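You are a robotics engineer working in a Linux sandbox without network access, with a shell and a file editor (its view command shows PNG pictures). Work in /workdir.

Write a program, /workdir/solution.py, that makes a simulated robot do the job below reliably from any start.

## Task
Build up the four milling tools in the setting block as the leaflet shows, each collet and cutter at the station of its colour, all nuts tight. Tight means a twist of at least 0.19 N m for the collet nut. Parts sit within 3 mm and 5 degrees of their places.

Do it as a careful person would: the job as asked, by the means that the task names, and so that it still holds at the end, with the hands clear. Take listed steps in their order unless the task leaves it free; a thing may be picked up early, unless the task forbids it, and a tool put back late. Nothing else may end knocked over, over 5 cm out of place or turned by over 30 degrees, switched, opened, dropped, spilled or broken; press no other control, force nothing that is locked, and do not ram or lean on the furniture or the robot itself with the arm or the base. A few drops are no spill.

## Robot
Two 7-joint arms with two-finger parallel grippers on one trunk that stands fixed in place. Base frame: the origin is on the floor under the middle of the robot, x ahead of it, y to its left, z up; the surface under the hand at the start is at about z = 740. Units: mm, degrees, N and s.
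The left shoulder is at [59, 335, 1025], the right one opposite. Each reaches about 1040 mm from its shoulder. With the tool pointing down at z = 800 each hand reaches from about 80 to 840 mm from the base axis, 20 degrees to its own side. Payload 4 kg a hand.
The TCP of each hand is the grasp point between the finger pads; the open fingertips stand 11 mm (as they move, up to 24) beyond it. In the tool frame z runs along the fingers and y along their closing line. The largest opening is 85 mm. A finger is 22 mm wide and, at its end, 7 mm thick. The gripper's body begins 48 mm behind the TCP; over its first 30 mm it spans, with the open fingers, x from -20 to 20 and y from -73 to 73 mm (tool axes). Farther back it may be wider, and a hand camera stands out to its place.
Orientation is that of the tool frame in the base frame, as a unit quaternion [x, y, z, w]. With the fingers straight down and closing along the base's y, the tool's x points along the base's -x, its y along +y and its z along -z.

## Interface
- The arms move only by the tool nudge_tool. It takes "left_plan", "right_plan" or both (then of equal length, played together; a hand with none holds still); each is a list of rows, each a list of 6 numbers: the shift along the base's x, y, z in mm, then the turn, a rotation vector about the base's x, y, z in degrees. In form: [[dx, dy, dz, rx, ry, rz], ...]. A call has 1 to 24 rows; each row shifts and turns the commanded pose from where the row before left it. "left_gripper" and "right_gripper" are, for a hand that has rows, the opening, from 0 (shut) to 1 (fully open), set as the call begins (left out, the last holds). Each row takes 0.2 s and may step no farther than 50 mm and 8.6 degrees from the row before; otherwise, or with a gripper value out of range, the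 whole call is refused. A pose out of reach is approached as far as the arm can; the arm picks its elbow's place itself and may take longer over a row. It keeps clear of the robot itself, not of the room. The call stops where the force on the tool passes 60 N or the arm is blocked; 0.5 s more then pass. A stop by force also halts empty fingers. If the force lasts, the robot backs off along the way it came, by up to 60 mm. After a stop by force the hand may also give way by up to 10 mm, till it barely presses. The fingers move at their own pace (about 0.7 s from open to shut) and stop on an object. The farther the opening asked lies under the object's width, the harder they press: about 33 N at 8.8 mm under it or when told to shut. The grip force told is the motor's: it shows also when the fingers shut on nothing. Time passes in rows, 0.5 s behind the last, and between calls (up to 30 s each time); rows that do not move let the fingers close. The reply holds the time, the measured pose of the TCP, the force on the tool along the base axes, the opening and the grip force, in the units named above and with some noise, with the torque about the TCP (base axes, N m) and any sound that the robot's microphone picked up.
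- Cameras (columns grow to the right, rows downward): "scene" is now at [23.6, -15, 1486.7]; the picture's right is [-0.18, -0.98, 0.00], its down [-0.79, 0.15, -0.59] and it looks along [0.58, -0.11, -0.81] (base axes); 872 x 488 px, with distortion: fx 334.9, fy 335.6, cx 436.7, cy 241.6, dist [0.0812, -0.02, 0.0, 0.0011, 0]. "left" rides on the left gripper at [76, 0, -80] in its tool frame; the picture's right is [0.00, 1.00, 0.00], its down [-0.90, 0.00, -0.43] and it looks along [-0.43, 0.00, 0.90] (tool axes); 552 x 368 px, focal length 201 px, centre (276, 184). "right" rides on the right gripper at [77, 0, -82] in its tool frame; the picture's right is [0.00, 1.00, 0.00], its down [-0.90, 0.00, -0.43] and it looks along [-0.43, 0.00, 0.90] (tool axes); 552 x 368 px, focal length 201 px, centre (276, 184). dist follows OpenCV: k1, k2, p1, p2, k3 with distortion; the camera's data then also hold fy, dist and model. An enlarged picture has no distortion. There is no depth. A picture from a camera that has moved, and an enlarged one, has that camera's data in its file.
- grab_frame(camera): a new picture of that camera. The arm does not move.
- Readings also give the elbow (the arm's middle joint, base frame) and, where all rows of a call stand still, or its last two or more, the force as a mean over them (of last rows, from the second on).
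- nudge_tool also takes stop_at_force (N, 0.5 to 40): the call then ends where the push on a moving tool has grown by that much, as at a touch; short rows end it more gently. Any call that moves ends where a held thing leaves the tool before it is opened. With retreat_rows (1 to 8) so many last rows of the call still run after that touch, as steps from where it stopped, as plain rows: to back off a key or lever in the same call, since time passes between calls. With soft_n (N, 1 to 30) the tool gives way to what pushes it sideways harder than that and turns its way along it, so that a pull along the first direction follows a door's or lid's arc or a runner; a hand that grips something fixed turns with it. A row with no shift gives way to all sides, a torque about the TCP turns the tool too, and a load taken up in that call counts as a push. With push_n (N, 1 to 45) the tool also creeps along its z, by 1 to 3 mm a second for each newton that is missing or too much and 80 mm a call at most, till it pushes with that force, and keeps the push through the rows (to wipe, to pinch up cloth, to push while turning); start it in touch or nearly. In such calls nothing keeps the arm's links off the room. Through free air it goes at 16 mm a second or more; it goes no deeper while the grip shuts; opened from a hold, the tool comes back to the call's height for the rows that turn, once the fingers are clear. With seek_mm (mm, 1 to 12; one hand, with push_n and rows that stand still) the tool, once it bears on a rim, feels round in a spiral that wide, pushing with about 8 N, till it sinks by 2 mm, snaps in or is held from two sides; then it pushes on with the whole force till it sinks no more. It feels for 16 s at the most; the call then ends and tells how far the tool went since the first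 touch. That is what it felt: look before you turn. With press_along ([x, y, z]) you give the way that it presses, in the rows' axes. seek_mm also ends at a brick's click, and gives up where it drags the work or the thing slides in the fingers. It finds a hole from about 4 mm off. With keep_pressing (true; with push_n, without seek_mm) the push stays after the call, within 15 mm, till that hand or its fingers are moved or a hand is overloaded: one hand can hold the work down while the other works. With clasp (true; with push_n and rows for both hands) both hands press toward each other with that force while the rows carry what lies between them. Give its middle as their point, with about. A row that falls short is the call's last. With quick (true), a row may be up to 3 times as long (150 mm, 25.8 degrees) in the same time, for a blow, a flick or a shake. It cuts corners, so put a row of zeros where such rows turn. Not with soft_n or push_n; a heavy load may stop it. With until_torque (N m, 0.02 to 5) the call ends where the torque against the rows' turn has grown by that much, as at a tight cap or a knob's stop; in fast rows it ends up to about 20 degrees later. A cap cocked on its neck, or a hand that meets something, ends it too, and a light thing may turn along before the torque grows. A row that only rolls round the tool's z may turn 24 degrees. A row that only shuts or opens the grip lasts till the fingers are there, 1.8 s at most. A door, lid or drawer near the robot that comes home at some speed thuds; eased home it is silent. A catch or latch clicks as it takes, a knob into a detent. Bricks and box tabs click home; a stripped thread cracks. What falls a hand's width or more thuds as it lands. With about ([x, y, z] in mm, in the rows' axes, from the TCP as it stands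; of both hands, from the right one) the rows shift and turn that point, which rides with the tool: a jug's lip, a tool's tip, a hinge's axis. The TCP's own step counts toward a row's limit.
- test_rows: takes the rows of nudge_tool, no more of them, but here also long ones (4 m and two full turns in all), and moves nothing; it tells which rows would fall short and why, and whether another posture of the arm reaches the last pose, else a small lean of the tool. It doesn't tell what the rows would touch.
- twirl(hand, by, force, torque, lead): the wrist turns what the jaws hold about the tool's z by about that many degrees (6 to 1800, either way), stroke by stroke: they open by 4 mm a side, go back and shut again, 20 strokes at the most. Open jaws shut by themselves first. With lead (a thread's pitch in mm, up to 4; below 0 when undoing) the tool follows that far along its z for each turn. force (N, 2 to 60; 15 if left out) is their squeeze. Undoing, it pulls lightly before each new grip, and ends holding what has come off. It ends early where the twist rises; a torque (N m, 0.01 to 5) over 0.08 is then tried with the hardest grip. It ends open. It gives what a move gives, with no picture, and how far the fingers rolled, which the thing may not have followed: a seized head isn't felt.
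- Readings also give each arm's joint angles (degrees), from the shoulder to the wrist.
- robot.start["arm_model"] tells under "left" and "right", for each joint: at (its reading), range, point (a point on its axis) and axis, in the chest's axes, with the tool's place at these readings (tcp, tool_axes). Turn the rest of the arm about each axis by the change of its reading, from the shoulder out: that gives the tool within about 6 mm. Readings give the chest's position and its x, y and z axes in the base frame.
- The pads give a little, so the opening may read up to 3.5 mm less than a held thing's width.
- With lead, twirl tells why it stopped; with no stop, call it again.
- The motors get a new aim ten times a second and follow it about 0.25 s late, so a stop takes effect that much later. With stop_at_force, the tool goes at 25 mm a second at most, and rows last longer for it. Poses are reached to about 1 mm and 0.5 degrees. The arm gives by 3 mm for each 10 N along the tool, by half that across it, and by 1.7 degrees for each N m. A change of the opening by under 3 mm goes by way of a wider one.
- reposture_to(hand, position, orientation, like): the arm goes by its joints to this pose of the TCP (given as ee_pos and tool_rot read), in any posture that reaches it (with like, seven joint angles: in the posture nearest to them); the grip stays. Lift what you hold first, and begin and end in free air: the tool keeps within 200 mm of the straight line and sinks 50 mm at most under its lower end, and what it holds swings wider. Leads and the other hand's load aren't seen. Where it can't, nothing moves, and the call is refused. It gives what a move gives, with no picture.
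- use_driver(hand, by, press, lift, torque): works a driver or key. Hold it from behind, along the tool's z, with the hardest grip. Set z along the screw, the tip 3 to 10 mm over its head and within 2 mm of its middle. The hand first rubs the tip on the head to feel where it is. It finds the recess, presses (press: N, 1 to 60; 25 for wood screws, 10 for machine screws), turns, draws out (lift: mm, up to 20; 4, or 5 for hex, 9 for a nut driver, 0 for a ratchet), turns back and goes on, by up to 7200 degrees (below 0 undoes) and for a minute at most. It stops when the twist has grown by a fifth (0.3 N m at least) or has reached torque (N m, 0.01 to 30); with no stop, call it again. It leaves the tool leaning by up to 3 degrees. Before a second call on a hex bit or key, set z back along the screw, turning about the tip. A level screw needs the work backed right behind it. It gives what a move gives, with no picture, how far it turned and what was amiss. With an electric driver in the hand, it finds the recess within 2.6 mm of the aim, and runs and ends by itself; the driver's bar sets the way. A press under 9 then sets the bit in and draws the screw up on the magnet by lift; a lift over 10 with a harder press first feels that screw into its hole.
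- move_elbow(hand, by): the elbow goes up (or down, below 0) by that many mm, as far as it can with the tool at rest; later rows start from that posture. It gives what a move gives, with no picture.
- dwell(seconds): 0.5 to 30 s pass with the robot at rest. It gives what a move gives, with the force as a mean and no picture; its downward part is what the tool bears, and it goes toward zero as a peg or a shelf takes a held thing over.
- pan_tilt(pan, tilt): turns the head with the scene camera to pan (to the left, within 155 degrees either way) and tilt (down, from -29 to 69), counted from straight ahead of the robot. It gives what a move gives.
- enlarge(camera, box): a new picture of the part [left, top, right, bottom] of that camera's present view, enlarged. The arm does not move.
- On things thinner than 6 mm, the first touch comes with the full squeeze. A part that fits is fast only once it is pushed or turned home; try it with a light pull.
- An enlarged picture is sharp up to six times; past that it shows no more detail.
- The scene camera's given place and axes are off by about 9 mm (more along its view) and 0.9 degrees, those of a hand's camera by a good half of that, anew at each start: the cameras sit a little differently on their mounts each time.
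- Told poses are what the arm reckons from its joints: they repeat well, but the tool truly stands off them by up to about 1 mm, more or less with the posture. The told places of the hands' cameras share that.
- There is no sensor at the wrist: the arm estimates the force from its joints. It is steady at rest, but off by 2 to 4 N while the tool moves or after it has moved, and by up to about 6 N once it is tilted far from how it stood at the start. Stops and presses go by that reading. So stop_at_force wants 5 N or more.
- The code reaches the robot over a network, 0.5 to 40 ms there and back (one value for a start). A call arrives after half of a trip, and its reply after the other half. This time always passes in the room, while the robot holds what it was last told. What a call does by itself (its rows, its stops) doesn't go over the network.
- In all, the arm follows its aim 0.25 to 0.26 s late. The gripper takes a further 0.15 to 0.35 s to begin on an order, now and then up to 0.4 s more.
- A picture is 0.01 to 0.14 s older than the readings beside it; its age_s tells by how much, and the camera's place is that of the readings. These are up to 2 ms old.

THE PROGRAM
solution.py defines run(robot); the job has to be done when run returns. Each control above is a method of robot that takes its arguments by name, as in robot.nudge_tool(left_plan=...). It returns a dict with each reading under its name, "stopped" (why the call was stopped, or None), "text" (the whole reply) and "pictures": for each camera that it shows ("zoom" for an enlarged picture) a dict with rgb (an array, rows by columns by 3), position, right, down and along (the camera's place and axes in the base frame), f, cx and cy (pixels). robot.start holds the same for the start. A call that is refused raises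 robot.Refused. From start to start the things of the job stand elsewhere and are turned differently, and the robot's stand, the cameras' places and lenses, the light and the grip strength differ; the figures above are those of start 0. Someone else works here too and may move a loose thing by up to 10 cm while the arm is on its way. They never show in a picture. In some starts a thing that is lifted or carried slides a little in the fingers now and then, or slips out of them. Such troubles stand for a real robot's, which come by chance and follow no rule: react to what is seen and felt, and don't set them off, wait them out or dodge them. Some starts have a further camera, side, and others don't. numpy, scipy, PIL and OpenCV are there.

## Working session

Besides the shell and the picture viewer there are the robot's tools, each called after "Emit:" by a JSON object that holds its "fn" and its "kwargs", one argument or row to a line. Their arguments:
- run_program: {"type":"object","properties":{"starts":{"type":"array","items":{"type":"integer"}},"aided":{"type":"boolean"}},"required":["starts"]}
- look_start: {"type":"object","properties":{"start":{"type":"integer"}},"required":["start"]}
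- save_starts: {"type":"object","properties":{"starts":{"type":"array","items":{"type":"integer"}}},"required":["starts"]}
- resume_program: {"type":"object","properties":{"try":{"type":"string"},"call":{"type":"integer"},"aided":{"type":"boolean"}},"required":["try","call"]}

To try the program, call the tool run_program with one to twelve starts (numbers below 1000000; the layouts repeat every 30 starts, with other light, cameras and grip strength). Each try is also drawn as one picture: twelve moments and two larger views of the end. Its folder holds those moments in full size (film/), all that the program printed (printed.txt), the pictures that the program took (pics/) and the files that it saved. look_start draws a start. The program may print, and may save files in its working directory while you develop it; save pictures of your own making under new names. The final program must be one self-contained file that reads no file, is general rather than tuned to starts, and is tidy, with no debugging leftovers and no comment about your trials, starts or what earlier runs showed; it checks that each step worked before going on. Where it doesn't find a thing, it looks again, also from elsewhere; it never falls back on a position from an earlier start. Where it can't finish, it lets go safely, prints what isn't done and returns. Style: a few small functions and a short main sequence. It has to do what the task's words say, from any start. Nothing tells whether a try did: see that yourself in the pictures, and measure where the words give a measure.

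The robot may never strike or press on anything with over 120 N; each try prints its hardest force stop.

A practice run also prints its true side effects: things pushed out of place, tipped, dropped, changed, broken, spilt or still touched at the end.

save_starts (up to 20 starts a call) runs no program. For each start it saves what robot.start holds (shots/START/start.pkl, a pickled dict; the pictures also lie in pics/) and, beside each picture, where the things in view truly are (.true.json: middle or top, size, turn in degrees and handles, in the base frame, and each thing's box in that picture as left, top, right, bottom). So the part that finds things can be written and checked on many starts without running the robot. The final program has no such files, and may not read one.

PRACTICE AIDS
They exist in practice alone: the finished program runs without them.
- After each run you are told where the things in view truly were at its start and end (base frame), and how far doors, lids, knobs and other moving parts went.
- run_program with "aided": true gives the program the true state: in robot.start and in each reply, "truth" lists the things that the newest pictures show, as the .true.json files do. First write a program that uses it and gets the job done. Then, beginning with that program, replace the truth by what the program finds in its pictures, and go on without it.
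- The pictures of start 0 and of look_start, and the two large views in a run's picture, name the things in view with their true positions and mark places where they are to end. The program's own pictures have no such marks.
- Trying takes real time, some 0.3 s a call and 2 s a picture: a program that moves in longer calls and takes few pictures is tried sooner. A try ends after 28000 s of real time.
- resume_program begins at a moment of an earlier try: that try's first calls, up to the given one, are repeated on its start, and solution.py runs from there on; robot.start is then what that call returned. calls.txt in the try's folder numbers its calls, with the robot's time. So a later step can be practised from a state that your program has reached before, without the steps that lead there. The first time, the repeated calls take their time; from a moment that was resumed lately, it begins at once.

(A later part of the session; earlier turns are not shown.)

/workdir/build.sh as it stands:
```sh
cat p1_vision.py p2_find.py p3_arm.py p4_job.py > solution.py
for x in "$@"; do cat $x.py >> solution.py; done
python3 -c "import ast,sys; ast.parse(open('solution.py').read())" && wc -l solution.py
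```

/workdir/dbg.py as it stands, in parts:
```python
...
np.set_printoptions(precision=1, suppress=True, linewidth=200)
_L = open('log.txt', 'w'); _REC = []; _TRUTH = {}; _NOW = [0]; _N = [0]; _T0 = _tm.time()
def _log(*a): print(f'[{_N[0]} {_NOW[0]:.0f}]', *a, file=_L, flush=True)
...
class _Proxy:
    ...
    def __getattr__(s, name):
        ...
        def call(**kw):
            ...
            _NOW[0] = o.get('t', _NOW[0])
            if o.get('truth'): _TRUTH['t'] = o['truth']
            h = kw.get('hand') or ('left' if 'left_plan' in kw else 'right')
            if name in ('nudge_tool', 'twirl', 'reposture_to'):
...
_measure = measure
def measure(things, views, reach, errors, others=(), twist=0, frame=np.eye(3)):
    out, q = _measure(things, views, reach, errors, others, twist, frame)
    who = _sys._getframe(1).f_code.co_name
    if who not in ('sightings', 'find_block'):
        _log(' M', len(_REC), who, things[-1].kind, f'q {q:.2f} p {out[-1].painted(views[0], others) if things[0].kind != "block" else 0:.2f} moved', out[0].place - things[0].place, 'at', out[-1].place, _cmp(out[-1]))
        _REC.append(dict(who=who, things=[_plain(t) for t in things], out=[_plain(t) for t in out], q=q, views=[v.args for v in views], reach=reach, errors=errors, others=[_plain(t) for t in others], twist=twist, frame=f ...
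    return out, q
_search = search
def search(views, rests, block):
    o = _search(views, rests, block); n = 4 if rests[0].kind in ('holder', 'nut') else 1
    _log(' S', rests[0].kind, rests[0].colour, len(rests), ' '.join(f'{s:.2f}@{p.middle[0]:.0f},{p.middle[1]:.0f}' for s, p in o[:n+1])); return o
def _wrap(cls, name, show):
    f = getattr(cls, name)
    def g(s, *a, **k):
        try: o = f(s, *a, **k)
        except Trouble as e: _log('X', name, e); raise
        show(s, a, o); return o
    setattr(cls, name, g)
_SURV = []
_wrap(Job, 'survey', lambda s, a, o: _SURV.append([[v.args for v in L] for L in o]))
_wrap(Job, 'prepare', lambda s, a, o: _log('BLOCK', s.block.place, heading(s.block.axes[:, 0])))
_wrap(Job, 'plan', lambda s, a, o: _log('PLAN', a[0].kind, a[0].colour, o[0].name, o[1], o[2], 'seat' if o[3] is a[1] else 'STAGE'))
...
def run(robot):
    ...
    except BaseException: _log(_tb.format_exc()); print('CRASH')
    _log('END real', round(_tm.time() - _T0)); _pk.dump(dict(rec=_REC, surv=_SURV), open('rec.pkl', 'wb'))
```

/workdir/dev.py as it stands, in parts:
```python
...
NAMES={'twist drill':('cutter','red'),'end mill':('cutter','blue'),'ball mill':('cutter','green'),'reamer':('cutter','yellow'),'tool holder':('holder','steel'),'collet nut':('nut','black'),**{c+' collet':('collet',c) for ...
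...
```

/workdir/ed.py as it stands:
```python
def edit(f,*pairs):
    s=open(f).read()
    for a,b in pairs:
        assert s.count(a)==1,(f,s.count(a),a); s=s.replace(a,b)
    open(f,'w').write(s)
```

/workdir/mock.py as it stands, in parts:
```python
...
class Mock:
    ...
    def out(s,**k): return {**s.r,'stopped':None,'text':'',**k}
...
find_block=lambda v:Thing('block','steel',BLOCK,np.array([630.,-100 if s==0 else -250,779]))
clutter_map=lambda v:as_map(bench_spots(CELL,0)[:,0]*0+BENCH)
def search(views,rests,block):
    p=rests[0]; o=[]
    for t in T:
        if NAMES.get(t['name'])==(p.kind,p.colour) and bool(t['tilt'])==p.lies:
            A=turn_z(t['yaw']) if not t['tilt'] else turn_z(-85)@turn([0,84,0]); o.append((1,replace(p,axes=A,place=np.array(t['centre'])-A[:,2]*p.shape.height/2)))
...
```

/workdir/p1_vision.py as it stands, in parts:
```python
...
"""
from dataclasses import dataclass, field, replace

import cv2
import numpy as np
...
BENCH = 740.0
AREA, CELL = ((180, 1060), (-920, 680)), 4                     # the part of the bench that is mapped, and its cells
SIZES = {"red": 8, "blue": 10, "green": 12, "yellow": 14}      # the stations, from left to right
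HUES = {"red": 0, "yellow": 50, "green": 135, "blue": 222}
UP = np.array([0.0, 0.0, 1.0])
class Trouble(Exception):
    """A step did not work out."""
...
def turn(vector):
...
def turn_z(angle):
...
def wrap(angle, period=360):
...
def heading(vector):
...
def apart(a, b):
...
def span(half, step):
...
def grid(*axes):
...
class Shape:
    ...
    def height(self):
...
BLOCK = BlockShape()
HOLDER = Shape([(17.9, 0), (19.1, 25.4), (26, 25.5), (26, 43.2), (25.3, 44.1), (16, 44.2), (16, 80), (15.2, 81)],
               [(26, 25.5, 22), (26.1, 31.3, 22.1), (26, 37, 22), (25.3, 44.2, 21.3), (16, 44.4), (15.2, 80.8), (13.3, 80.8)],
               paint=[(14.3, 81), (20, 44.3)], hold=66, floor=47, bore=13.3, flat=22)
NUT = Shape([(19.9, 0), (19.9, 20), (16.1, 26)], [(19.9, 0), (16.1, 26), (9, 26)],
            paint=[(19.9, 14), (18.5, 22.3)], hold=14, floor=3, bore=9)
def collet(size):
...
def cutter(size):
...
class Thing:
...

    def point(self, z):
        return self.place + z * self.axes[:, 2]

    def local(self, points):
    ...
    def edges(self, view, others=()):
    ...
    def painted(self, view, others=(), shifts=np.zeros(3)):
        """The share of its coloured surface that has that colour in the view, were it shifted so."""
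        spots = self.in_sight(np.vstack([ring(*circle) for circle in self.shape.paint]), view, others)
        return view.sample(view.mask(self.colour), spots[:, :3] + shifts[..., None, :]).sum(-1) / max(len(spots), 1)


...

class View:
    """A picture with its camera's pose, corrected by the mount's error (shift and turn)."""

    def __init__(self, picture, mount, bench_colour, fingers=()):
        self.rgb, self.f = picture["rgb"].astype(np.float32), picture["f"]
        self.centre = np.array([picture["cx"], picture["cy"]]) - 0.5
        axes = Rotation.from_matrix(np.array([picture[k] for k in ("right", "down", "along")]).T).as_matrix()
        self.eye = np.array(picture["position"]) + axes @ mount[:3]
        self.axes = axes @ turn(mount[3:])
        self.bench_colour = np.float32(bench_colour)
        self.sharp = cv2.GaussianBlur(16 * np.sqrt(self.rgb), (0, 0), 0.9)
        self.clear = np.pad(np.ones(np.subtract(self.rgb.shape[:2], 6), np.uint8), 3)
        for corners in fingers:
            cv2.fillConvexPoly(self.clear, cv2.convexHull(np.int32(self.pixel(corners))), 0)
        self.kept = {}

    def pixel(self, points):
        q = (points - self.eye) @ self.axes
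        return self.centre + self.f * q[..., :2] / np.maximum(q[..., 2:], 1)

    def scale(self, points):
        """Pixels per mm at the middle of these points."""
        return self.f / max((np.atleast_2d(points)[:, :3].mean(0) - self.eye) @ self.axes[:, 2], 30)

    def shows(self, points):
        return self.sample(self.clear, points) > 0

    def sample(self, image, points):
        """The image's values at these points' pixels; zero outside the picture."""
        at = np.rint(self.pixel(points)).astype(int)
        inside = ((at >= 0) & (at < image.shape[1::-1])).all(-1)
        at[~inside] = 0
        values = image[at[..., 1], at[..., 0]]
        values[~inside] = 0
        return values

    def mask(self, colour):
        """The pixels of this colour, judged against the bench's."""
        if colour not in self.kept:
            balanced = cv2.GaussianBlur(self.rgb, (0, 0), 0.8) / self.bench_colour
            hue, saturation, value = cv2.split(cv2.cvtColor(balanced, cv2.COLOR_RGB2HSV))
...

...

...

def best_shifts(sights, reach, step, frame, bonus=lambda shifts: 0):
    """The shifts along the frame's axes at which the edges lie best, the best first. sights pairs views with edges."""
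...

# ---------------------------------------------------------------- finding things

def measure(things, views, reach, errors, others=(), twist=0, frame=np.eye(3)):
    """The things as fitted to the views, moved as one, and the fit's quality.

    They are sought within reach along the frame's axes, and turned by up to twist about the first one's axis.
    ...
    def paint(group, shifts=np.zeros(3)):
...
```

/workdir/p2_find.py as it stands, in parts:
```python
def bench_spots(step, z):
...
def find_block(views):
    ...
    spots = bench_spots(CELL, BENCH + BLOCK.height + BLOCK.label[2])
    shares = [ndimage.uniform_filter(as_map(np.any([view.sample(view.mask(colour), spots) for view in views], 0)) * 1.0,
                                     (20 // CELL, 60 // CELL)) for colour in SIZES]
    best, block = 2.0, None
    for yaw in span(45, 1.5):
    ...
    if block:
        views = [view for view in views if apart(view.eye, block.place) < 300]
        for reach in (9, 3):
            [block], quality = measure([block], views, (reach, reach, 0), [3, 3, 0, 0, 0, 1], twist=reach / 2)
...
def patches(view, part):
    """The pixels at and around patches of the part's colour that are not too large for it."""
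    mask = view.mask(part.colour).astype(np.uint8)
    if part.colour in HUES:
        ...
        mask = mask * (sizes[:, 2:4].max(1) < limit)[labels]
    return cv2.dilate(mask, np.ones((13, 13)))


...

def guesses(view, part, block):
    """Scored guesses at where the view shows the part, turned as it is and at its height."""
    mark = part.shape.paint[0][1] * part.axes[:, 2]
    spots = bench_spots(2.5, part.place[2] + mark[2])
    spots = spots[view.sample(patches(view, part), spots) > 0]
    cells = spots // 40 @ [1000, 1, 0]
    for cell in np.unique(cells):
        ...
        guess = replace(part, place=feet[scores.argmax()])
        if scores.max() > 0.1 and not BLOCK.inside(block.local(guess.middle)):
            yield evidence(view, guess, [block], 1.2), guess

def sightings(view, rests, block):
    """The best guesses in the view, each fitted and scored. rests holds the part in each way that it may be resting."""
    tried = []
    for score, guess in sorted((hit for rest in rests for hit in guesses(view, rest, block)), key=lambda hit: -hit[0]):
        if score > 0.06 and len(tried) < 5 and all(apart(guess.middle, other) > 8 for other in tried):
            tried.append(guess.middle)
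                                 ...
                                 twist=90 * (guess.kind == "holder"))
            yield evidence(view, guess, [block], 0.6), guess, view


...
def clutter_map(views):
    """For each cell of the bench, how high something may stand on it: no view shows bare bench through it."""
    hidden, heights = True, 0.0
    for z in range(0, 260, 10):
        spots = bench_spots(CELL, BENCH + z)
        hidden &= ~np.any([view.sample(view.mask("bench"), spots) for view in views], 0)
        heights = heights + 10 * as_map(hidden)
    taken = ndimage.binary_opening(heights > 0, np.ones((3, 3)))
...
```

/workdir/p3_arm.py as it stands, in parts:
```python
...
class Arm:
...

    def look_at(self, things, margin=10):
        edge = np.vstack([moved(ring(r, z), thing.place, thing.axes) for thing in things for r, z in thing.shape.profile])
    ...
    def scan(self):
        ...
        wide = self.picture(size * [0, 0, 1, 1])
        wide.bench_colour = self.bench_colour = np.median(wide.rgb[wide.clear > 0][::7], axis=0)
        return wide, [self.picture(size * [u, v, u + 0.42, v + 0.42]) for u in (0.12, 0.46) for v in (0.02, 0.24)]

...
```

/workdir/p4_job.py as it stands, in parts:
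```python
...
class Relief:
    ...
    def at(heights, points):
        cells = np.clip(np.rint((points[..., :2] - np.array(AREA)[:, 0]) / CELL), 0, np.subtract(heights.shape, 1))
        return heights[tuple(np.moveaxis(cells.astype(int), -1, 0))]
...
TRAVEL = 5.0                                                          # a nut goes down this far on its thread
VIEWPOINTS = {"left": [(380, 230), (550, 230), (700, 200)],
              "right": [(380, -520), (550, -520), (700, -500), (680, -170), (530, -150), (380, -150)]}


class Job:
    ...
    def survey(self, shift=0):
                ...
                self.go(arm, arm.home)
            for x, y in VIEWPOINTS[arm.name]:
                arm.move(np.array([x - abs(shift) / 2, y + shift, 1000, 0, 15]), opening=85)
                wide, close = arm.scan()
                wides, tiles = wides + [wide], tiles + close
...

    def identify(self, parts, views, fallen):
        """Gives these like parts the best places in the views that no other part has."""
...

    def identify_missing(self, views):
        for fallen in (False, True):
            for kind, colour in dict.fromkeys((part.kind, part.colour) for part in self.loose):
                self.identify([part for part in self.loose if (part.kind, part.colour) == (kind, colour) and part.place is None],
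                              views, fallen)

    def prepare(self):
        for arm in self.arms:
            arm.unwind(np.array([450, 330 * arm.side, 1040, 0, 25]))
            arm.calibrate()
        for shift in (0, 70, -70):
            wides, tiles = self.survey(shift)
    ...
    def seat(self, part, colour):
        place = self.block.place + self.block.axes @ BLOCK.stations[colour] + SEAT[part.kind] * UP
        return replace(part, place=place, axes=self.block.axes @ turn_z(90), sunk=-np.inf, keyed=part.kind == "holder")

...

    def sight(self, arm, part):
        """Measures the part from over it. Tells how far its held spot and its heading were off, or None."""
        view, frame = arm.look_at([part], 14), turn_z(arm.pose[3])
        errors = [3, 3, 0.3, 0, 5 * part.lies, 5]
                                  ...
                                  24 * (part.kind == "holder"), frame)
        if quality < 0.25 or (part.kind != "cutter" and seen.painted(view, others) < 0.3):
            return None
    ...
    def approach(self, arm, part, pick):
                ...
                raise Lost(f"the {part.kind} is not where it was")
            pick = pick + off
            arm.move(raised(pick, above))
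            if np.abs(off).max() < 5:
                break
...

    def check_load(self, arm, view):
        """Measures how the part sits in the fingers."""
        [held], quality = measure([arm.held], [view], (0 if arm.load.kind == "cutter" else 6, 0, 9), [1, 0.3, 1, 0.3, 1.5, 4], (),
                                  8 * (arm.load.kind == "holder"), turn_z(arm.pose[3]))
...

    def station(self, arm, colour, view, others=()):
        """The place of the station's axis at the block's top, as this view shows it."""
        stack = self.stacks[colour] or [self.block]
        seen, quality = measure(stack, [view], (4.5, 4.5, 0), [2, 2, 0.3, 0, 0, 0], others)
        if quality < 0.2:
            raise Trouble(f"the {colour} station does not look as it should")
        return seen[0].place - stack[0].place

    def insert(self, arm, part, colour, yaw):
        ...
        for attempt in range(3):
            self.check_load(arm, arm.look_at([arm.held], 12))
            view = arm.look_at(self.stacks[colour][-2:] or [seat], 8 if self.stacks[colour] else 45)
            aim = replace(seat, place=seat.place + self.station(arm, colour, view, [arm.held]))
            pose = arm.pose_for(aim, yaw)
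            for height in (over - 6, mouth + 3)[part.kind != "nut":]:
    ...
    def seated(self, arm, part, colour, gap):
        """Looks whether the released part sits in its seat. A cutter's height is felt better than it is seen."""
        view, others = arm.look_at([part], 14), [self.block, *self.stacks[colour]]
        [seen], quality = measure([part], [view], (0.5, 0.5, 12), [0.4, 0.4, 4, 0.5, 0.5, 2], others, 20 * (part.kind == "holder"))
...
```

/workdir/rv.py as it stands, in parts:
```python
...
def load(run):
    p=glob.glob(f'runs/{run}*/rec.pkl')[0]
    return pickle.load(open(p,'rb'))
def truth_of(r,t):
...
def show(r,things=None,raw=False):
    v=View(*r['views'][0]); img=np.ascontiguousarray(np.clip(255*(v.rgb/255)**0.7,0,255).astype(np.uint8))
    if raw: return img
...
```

```bash
cd /workdir; cat > e1.py <<'EOF'
from ed import edit
s=open('p1_vision.py').read()
old=s[s.index('class View:'):s.index('def best_shifts(')]
s=s.replace(old,'''class View:
    """A picture with its camera's pose, corrected by the mount's error (shift and turn)."""

    def __init__(self, picture, mount, bench_colour, fingers=()):
        self.rgb, self.f = picture["rgb"], picture["f"]
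        self.centre = np.array([picture["cx"], picture["cy"]]) - 0.5
        axes = Rotation.from_matrix(np.array([picture[k] for k in ("right", "down", "along")]).T).as_matrix()
        self.eye = np.array(picture["position"]) + axes @ mount[:3]
        self.axes = axes @ turn(mount[3:])
        self.bench_colour = np.float32(bench_colour)
        self.clear = np.pad(np.ones(np.subtract(self.rgb.shape[:2], 6), np.uint8), 3)
        for corners in fingers:
            cv2.fillConvexPoly(self.clear, cv2.convexHull(np.int32(self.pixel(corners))), 0)

    def pixel(self, points):
        q = (points - self.eye) @ self.axes
        return self.centre + self.f * q[..., :2] / np.maximum(q[..., 2:], 1)

    def on_level(self, pixels, z):
        """Where these pixels lie at this height, if that is over the mapped part of the bench."""
        rays = np.c_[(pixels - self.centre) / self.f, np.ones(len(pixels))] @ self.axes.T
        points = self.eye + rays * (z - self.eye[2]) / np.minimum(rays[:, 2:], -0.01)
        return points[((points[:, :2] > AREA[:, 0]) & (points[:, :2] < AREA[:, 1])).all(1)]

    def scale(self, points):
        """Pixels per mm at the middle of these points."""
        return self.f / max((np.atleast_2d(points)[:, :3].mean(0) - self.eye) @ self.axes[:, 2], 30)

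    def shows(self, points):
        return self.sample(self.clear, points) > 0

    def sample(self, image, points):
        """The image's values at these points' pixels; zero outside the picture."""
        at = np.rint(self.pixel(points)).astype(int)
        inside = ((at >= 0) & (at < image.shape[1::-1])).all(-1)
        at[~inside] = 0
        values = image[at[..., 1], at[..., 0]]
        values[~inside] = 0
        return values

    @lru_cache(8)
    def masks(self):
        """The pixels of each colour, judged against the bench's."""
        balanced = cv2.GaussianBlur(np.float32(self.rgb), (0, 0), 0.7) / self.bench_colour
        hue, saturation, value = cv2.split(cv2.cvtColor(balanced, cv2.COLOR_RGB2HSV))
        bench = ndimage.binary_opening((saturation < 0.08) & (value > 0.55) & (value < 1.3), np.ones((4, 4)))
        masks = {"bench": bench, "steel": ~bench & (saturation < 0.35) & (value > 0.6), "black": value < 0.65}
        for name, middle in HUES.items():
            masks[name] = (abs(wrap(hue - middle)) < 25) & (saturation > 0.33) & (value > 0.3)
        return {name: mask & (self.clear > 0) for name, mask in masks.items()}

    @lru_cache(8)
    def smoothed(self, blur):
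        return cv2.GaussianBlur(16 * np.sqrt(np.float32(self.rgb)), (0, 0), blur)

    @lru_cache(12)
    def directions(self, blur):
        """Edge normals as complex numbers of twice their angle; near length 1 where the edge is clear."""
        x, y = (cv2.Sobel(self.smoothed(blur), -1, *order) * (blur / 8) for order in ((1, 0), (0, 1)))
        xx, yy, xy = (np.einsum("ijk,ijk->ij", a, b) for a, b in ((x, x), (y, y), (x, y)))
        return (xx - yy + 2j * xy) / (xx + yy + 12)

    def normals(self, edge):
        along = self.pixel(edge[:, :3] + 0.05 * edge[:, 3:]) - self.pixel(edge[:, :3])
        return along[:, ::-1] * [1, -1] / (np.linalg.norm(along, axis=1, keepdims=True) + 1e-9)

    def agreement(self, edge, shifts, blur):
        """For each shift and sample, how well one of the picture's edges runs along it: 1 at best."""
        if not len(edge):
            return np.zeros((len(shifts), 0))
        image = self.directions(round(max(1.0, blur * self.scale(edge)) * 2) / 2)
        normal = np.complex64(self.normals(edge) @ [1, -1j])
        return np.vstack([(self.sample(image, edge[:, :3] + some[:, None]) * normal ** 2).real
                          for some in np.array_split(shifts, len(shifts) // 1000 + 1)])

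    def nearest_edges(self, edge, reach):
        """Across each sample, the picture's edge within reach (mm): its pixel, normal and whether it is there."""
        reach = max(2, round(reach * self.scale(edge)))
        steps = span(reach + 1, 0.5)
        start, normal = self.pixel(edge[:, :3]), self.normals(edge)
        path = (start[:, None] + steps[:, None] * normal[:, None]).astype(np.float32)
        strip = cv2.remap(self.smoothed(0.9), path[..., 0], path[..., 1], cv2.INTER_CUBIC, borderMode=cv2.BORDER_REPLICATE)
        slope = np.linalg.norm(strip[:, 2:] - strip[:, :-2], axis=2)
        before, here, after = slope[:, :-2], slope[:, 1:-1], slope[:, 2:]
        peaks = np.sqrt(here) * (here >= before) * (here >= after) * np.exp(-(steps[2:-2] / reach) ** 2)
        best = np.arange(len(edge)), peaks.argmax(1)
        bend = np.minimum(before - 2 * here + after, -1e-6)[best]
        offset = steps[2:-2][best[1]] + np.clip((before - after)[best] / bend / 4, -0.5, 0.5)
        there = (peaks[best] > 0) & (here[best] > 3.5) & self.shows(edge[:, :3])
        return start + offset[:, None] * normal, normal, there


''')
s=s.replace('view.mask(self.colour)','view.masks()[self.colour]')
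s=s.replace('from dataclasses import dataclass, field, replace\n','from dataclasses import dataclass, field, replace\nfrom functools import lru_cache\n')
s=s.replace('AREA, CELL = ((180, 1060), (-920, 680)), 4                     #','AREA, CELL = np.array([[180, 1060], [-920, 680]]), 4           #')
s=s.replace('''

# ---------------------------------------------------------------- finding things

def measure''','''

def measure''')
open('p1_vision.py','w').write(s)

s=open('p2_find.py').read()
s='\n\n# ---------------------------------------------------------------- finding things\n'+s[1:]
open('p2_find.py','w').write(s)
edit('p2_find.py',
('''    shares = [ndimage.uniform_filter(as_map(np.any([view.sample(view.mask(colour), spots) for view in views], 0)) * 1.0,
                                     (20 // CELL, 60 // CELL)) for colour in SIZES]
''','''    coloured = np.any([view.sample(np.dstack([view.masks()[colour] for colour in SIZES]), spots) for view in views], 0)
    shares = [ndimage.uniform_filter(as_map(1.0 * seen), (20 // CELL, 60 // CELL)) for seen in coloured.T]
'''),
('''        views = [view for view in views if apart(view.eye, block.place) < 300]
''','''        views = sorted(views, key=lambda view: -len(block.edges(view)) * view.scale(block.place))[:4]
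'''),
('view.mask(part.colour)','view.masks()[part.colour]'),
('''    return cv2.dilate(mask, np.ones((13, 13)))
''','''    return 2 * np.argwhere(cv2.dilate(mask, np.ones((13, 13)))[::2, ::2])[:, ::-1]
'''),
('''def guesses(view, part, block):
    """Scored guesses at where the view shows the part, turned as it is and at its height."""
    mark = part.shape.paint[0][1] * part.axes[:, 2]
    spots = bench_spots(2.5, part.place[2] + mark[2])
    spots = spots[view.sample(patches(view, part), spots) > 0]
    cells''','''def guesses(view, part, pixels, block):
    """Scored guesses at where the view shows the part at these pixels, turned as it is and at its height."""
    mark = part.shape.paint[0][1] * part.axes[:, 2]
    spots = view.on_level(pixels, part.place[2] + mark[2])
    spots = spots[np.unique(spots // 2 @ [1000, 1, 0], return_index=True)[1]]
    cells'''),
('''        if scores.max() > 0.1 and not BLOCK.inside(block.local(guess.middle)):
''','''        if scores.max() > 0.1 and (abs(block.local(guess.middle)[:2]) > (62, 165)).any():
'''),
('''    tried = []
    for score, guess in sorted((hit for rest in rests for hit in guesses(view, rest, block)), key=lambda hit: -hit[0]):
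''','''    tried, pixels = [], patches(view, rests[0])
    for score, guess in sorted((hit for rest in rests for hit in guesses(view, rest, pixels, block)), key=lambda hit: -hit[0]):
'''),
('''            yield evidence(view, guess, [block], 0.6), guess, view
''','''            yield evidence(view, guess, [block], 0.6), guess, view.eye
'''),
('''def search(views, rests, block):
    """Where the views show such a part, the surest first. A second viewpoint that agrees makes it surer."""
    hits = sorted(((score, part, view.eye) for view in views for score, part, view in sightings(view, rests, block)),
                  key=lambda hit: -hit[0])
    found = []
    for score, part, eye in hits:
        if all(apart(part.middle, other.middle) > 20 for _, other in found):
            second = [more for more, other, elsewhere in hits
                      if np.linalg.norm(part.middle - other.middle) < 7 and apart(eye, elsewhere) > 50]
''','''def search(views, wanted, block):
    """Where the views show the wanted parts, the surest first. A second viewpoint that agrees makes a find surer."""
    hits = sorted((hit for view in views for rests in wanted for hit in sightings(view, rests, block)), key=lambda hit: -hit[0])
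    found = []
    for score, part, eye in hits:
        if all(apart(part.middle, other.middle) > 20 for _, other in found if other.like(part)):
            second = [more for more, other, elsewhere in hits
                      if other.like(part) and np.linalg.norm(part.middle - other.middle) < 7 and apart(eye, elsewhere) > 50]
'''),
('''    hidden, heights = True, 0.0
    for z in range(0, 260, 10):
        spots = bench_spots(CELL, BENCH + z)
        hidden &= ~np.any([view.sample(view.mask("bench"), spots) for view in views], 0)
''','''    hidden, heights, bare = True, 0.0, [view.masks()["bench"] for view in views]
    for z in range(0, 260, 10):
        spots = bench_spots(CELL, BENCH + z)
        hidden &= ~np.any([view.sample(mask, spots) for view, mask in zip(views, bare)], 0)
'''))
edit('p1_vision.py',('''    def point(self, z):''','''    def like(self, other):
        return (self.kind, self.colour) == (other.kind, other.colour)

    def point(self, z):'''))
edit('p3_arm.py',
('''        wide.bench_colour = self.bench_colour = np.median(wide.rgb[wide.clear > 0][::7], axis=0)
''','''        spots = grid(span(220, 8) + 540, span(500, 8) - 130, [BENCH])
        wide.bench_colour = self.bench_colour = np.float32(np.median(wide.sample(wide.rgb, spots[wide.shows(spots)]), axis=0))
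'''))
s=open('p4_job.py').read()
old=s[s.index('    def identify('):s.index('    def prepare(')]
s=s.replace(old,'''    def identify_missing(self, views):
        """Gives the parts without a place the best finds that no other part has: standing, or else fallen."""
        for fallen in (False, True):
            missing = {(part.kind, part.colour): part for part in self.loose if part.place is None}
            for score, find in search(views, [resting(part, fallen) for part in missing.values()], self.block):
                score -= 0.25 * sum(other.like(find) and apart(other.middle, find.middle) < 10 for other in self.refuted)
                part = next((part for part in self.loose if part.like(find) and part.place is None), None)
                if part and score > SURE[find.kind] and all(apart(find.middle, other.middle) > 20 for other in self.known()):
                    part.place, part.axes, part.sunk = find.place, find.axes, find.sunk

''')
open('p4_job.py','w').write(s)
edit('p4_job.py',
('''VIEWPOINTS = {"left": [(380, 230), (550, 230), (700, 200)],
              "right": [(380, -520), (550, -520), (700, -500), (680, -170), (530, -150), (380, -150)]}
''','''VIEWPOINTS = {"left": [(380, 230, 15), (550, 230, 15), (700, 200, 15)],      # x, y and tilt
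              "right": [(380, -520, 15), (520, -570, 50), (550, -520, 15), (700, -500, 15), (680, -170, 15),
                        (520, -340, 50), (530, -150, 15), (380, -150, 15)]}
'''),
('''            for x, y in VIEWPOINTS[arm.name]:
                arm.move(np.array([x - abs(shift) / 2, y + shift, 1000, 0, 15]), opening=85)
''','''            for x, y, tilt in VIEWPOINTS[arm.name]:
                arm.move(np.array([x - abs(shift) / 2, y + shift, 1020 - 1.3 * tilt, 0, tilt]), opening=85)
'''),
('np.array(AREA)[:, 0]','AREA[:, 0]'),
('''    def sight(self, arm, part):''','''    def look(self, arm, part):
        """A close view of the part under the hand. Where that would show it end-on, the hand steps back first."""
        if arm.sees_end_on(part):
            self.go(arm, arm.pose - np.r_[turn_z(arm.pose[3]) @ [110, 0, 0], 0, 0])
        return arm.look_at([part], 14)

    def sight(self, arm, part):'''),
('view, frame = arm.look_at([part], 14), turn_z(arm.pose[3])','view, frame = self.look(arm, part), turn_z(arm.pose[3])'),
('''        if quality < 0.25 or (part.kind != "cutter" and seen.painted(view, others) < 0.3):''','''        if quality < 0.25 or seen.painted(view, others) < 0.3:'''),
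('''            pick = pick + off
            arm.move(raised(pick, above))
''','''            pick = pick + off
            self.go(arm, raised(pick, above))
'''),
('view, others = arm.look_at([part], 14), [self.block','view, others = self.look(arm, part), [self.block'),
('''    def check_load(self, arm, view):
        """Measures how the part sits in the fingers."""
''','''    def check_load(self, arm):
        """Measures how the part sits in the fingers."""
        if arm.sees_end_on(arm.held):
            return
        view = arm.look_at([arm.held], 12)
'''),
('''            self.check_load(arm, arm.look_at([arm.held], 12))
            view''','''            self.check_load(arm)
            view'''),
('''                self.check_load(arm, arm.look_at([arm.held], 12))
''','''                self.check_load(arm)
'''),
)
edit('p3_arm.py',('''    def look_at(''','''    def sees_end_on(self, part):
        """Whether the part is a cutter that points at the camera, so that it hides its own band."""
        return part.kind == "cutter" and apart(part.local(self.place + self.axes @ self.lens.eye), 0) < 32

    def look_at('''))
edit('dbg.py',
('''def search(views, rests, block):
    o = _search(views, rests, block); n = 4 if rests[0].kind in ('holder', 'nut') else 1
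    _log(' S', rests[0].kind, rests[0].colour, len(rests), ' '.join(f'{s:.2f}@{p.middle[0]:.0f},{p.middle[1]:.0f}' for s, p in o[:n+1])); return o
''','''def search(views, wanted, block):
    o = _search(views, wanted, block)
    for rests in wanted:
        n = 4 if rests[0].kind in ('holder', 'nut') else 1
        _log(' S', rests[0].kind, rests[0].colour, len(rests), ' '.join([f'{s:.2f}@{p.middle[0]:.0f},{p.middle[1]:.0f}' for s, p in o if p.like(rests[0])][:n+2]))
    return o
'''),
("        _REC.append(dict(who=who","        _REC.append(0); _dump(f'm{len(_REC)-1}', dict(who=who"),
("_SURV = []\n_wrap(Job, 'survey', lambda s, a, o: _SURV.append([[v.args for v in L] for L in o]))\n",
 "def _dump(n, x): _pk.dump(x, open(n + '.pkl', 'wb'))\n_wrap(Job, 'identify_missing', lambda s, a, o: _dump(f's{_N[0]}', [v.args for v in a[0]]))\n"),
("; _pk.dump(dict(rec=_REC, surv=_SURV), open('rec.pkl', 'wb'))",""),
("_log('END real', round(_tm.time() - _T0))","_log('END real', round(_tm.time() - _T0), 'cpu', round(_tm.process_time()), 'MB', __import__('resource').getrusage(0).ru_maxrss // 1024)"))
edit('rv.py',('''    p=glob.glob(f'runs/{run}*/rec.pkl')[0]
    return pickle.load(open(p,'rb'))''','''    d=glob.glob(f'runs/{run}*')[0] if '_' not in run else 'runs/'+run.replace('_','_start')
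    if os.path.exists(d+'/rec.pkl'): return pickle.load(open(d+'/rec.pkl','rb'))
    return dict(rec=[pickle.load(open(f'{d}/m{i}.pkl','rb')) for i in range(len(glob.glob(d+'/m*.pkl')))])'''),
("255*(v.rgb/255)**0.7","255*(v.rgb/255.)**0.7"))
edit('mock.py',('''def search(views,rests,block):
    p=rests[0]; o=[]
    for t in T:
''','''def search(views,wanted,block):
    o=[]
    for p,t in [(r[0],t) for r in wanted for t in T]:
'''))
EOF
python3 e1.py
cat > t6.py <<'EOF'
exec(open('sv.py').read())
import resource
rss=lambda:resource.getrusage(resource.RUSAGE_SELF).ru_maxrss//1024
for s in map(int,sys.argv[1:]):
    w,t,T=survey_views('010',s); t0=time.time()
    b=find_block(t); print(s,b.place,heading(b.axes[:,0]),rss(),time.time()-t0)
    P=[Thing('holder','steel',HOLDER),Thing('nut','black',NUT)]+[Thing('collet',c,collet(d)) for c,d in SIZES.items()]+[Thing('cutter',c,cutter(d)) for c,d in SIZES.items()]
    o=search(t,[resting(p,False) for p in P],b); out=[]
    for p in P:
        tr=[x for x in T if NAMES.get(x['name'])==(p.kind,p.colour)]
        L=[(sc,min([apart(q.middle,np.array(x['centre'])) for x in tr],default=99)) for sc,q in o if q.like(p)]
        out.append(p.kind[:2]+p.colour[0]+' '+' '.join(f'{sc:.2f}' for sc,d in L if d<8)+f' ({max([sc for sc,d in L if d>=8],default=0):.2f})')
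    print('  ',' | '.join(out)); c=clutter_map(w); print('  ',rss(),time.time()-t0)
EOF
python3 t6.py 1 2 3 4 & python3 t6.py 5 6 7 8 > /tmp/o2; wait; cat /tmp/o2
```

```text
1 [ 579.48 -200.65  779.  ] -0.0987776146468934 175 1.1656548976898193
   hos 1.17 1.11 1.10 0.72 (0.22) | nub 1.19 1.18 1.17 0.86 (0.39) | cor 1.13 (0.12) | cob 1.23 (0.13) | cog 1.05 (0.00) | coy 1.26 (0.13) | cur 0.84 (0.14) | cub 0.00 (0.51) | cug 0.78 (0.43) | cuy 0.42 (0.57)
   196 19.573386907577515
2 [ 630.22 -250.24  779.  ] -0.029500753149404986 215 1.3636512756347656
   hos 1.12 1.09 1.05 0.63 (0.25) | nub 1.29 1.28 1.25 1.23 (0.45) | cor 0.82 (0.11) | cob 1.14 (0.12) | cog  (0.00) | coy 1.28 (0.05) | cur 0.44 (0.00) | cub 0.33 (0.16) | cug 0.75 (0.10) | cuy  (0.39)
   215 16.963627099990845
3 [ 680.51 -249.29  779.  ] -0.01173134880446018 215 1.143322229385376
   hos 1.22 1.14 1.13 1.02 (0.22) | nub 1.29 1.29 1.26 1.24 (0.46) | cor 1.17 (0.07) | cob 1.12 (0.08) | cog 0.98 (0.00) | coy 1.19 (0.02) | cur 0.35 (0.16) | cub 0.50 (0.22) | cug 0.46 (0.17) | cuy 0.00 (0.28)
   215 16.831618547439575
4 [ 630.56 -148.93  779.  ] -0.38953767906546444 215 1.3300294876098633
   hos 1.13 1.05 1.05 0.76 (0.33) | nub 1.23 1.21 1.18 1.18 (0.46) | cor 1.15 (0.08) | cob 1.05 (0.12) | cog 1.02 (0.00) | coy 1.17 (0.00) | cur 0.83 (0.11) | cub 0.56 (0.13) | cug 0.79 (0.52) | cuy 0.45 (0.37)
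   215 16.852048635482788
5 [ 631.53 -199.87  779.  ] -0.998236123855382 176 1.425954818725586
   hos 1.18 1.02 1.00 0.67 (0.24) | nub 1.27 1.24 1.22 1.22 (0.44) | cor 0.81 (0.19) | cob 1.09 (0.10) | cog 1.00 (0.00) | coy 1.10 (0.11) | cur  (0.73) | cub 0.47 (0.34) | cug 0.77 (0.31) | cuy  (0.42)
   197 17.272148370742798
6 [ 629.41 -149.3   779.  ] 0.0796987872278256 213 1.3039608001708984
   hos 1.17 1.14 0.71 0.68 (0.26) | nub 1.31 1.25 1.21 1.18 (0.44) | cor 1.19 (0.11) | cob 1.15 (0.12) | cog 1.03 (0.00) | coy 1.20 (0.19) | cur 0.83 (0.43) | cub 0.43 (0.18) | cug 0.56 (0.36) | cuy 0.50 (0.30)
   213 16.989465475082397
7 [ 630.5 -249.7  779. ] 0.09278199521044683 226 1.2949140071868896
   hos 1.12 1.09 1.01 0.94 (0.36) | nub 1.28 1.25 1.22 1.21 (0.42) | cor 1.20 (0.05) | cob 1.24 (0.10) | cog 1.01 (0.00) | coy 1.28 (0.10) | cur 0.81 (0.32) | cub 0.50 (0.21) | cug 0.79 (0.07) | cuy 0.40 (0.52)
   226 17.921154737472534
8 [ 581.57 -199.58  779.  ] 0.10992217527305376 228 1.102431058883667
   hos 1.12 1.09 0.99 0.64 (0.25) | nub 1.28 1.24 1.23 1.23 (0.40) | cor 0.81 (0.15) | cob 1.11 (0.12) | cog 1.02 (0.00) | coy 1.07 (0.13) | cur 0.73 (0.21) | cub  (0.22) | cug 0.81 (0.20) | cuy 0.00 (0.21)
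   228 16.474876642227173
```

```bash
cd /workdir; cat > e1.py <<'EOF'
from ed import edit
edit('p4_job.py',
('''        place = self.block.place + self.block.axes @ BLOCK.stations[colour] + SEAT[part.kind] * UP
''','''        stack = self.stacks[colour]
        place = stack[0].place if stack else self.block.place + self.block.axes @ BLOCK.stations[colour]
        place = np.r_[place[:2], self.block.place[2] + SEAT[part.kind]]
'''),
('''    def station(self, arm, colour, view, others=()):
        """The place of the station's axis at the block's top, as this view shows it."""
        stack = self.stacks[colour] or [self.block]
        seen, quality = measure(stack, [view], (4.5, 4.5, 0), [2, 2, 0.3, 0, 0, 0], others)
        if quality < 0.2:
            raise Trouble(f"the {colour} station does not look as it should")
        return seen[0].place - stack[0].place
''','''    def check_station(self, arm, part, colour):
        """Measures the station past the held part: the block, or what stands in it."""
        stack = self.stacks[colour]
        view = arm.look_at(stack[-2:], 8) if stack else arm.look_at([self.seat(part, colour)], 45)
        seen, quality = measure(stack or [self.block], [view], (4.5, 4.5, 0), [2, 2, 0.3, 0, 0, 0.5 * (not stack)], [arm.held])
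        if quality < 0.2:
            raise Trouble(f"the {colour} station does not look as it should")
        for thing, fitted in zip(stack or [self.block], seen):
            thing.place, thing.axes = np.r_[fitted.place[:2], thing.place[2]], fitted.axes
'''),
('''            view = arm.look_at(self.stacks[colour][-2:] or [seat], 8 if self.stacks[colour] else 45)
            aim = replace(seat, place=seat.place + self.station(arm, colour, view, [arm.held]))
''','''            self.check_station(arm, part, colour)
            aim = self.seat(part, colour)
'''))
EOF
python3 e1.py; cat > surveyonly.py <<'EOF'
def _run(robot):
    job = Job(robot); Job.identify_missing = lambda s, v: _dump('tiles', [x.args for x in v])
    global clutter_map
    clutter_map = lambda w: (_dump('wides', [x.args for x in w]), _dump('truth', list(_ALL.values())), as_map(bench_spots(CELL, 0)[:, 2] + BENCH))[2]
    job.prepare()
EOF
python3 - <<'EOF'
from ed import edit
edit('dbg.py',("            if o.get('truth'): _TRUTH['t'] = o['truth']\n","            if o.get('truth'): _TRUTH['t'] = o['truth']; _ALL.update({(t['name'], tuple(t['centre'])): t for t in o['truth']})\n"),("_TRUTH = {};","_TRUTH = {}; _ALL = {};"))
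EOF
timeout 100 python3 mock.py 3 | tail -1; bash build.sh dbg surveyonly
```

```text
218 calls 1463 rows
1267 solution.py
```

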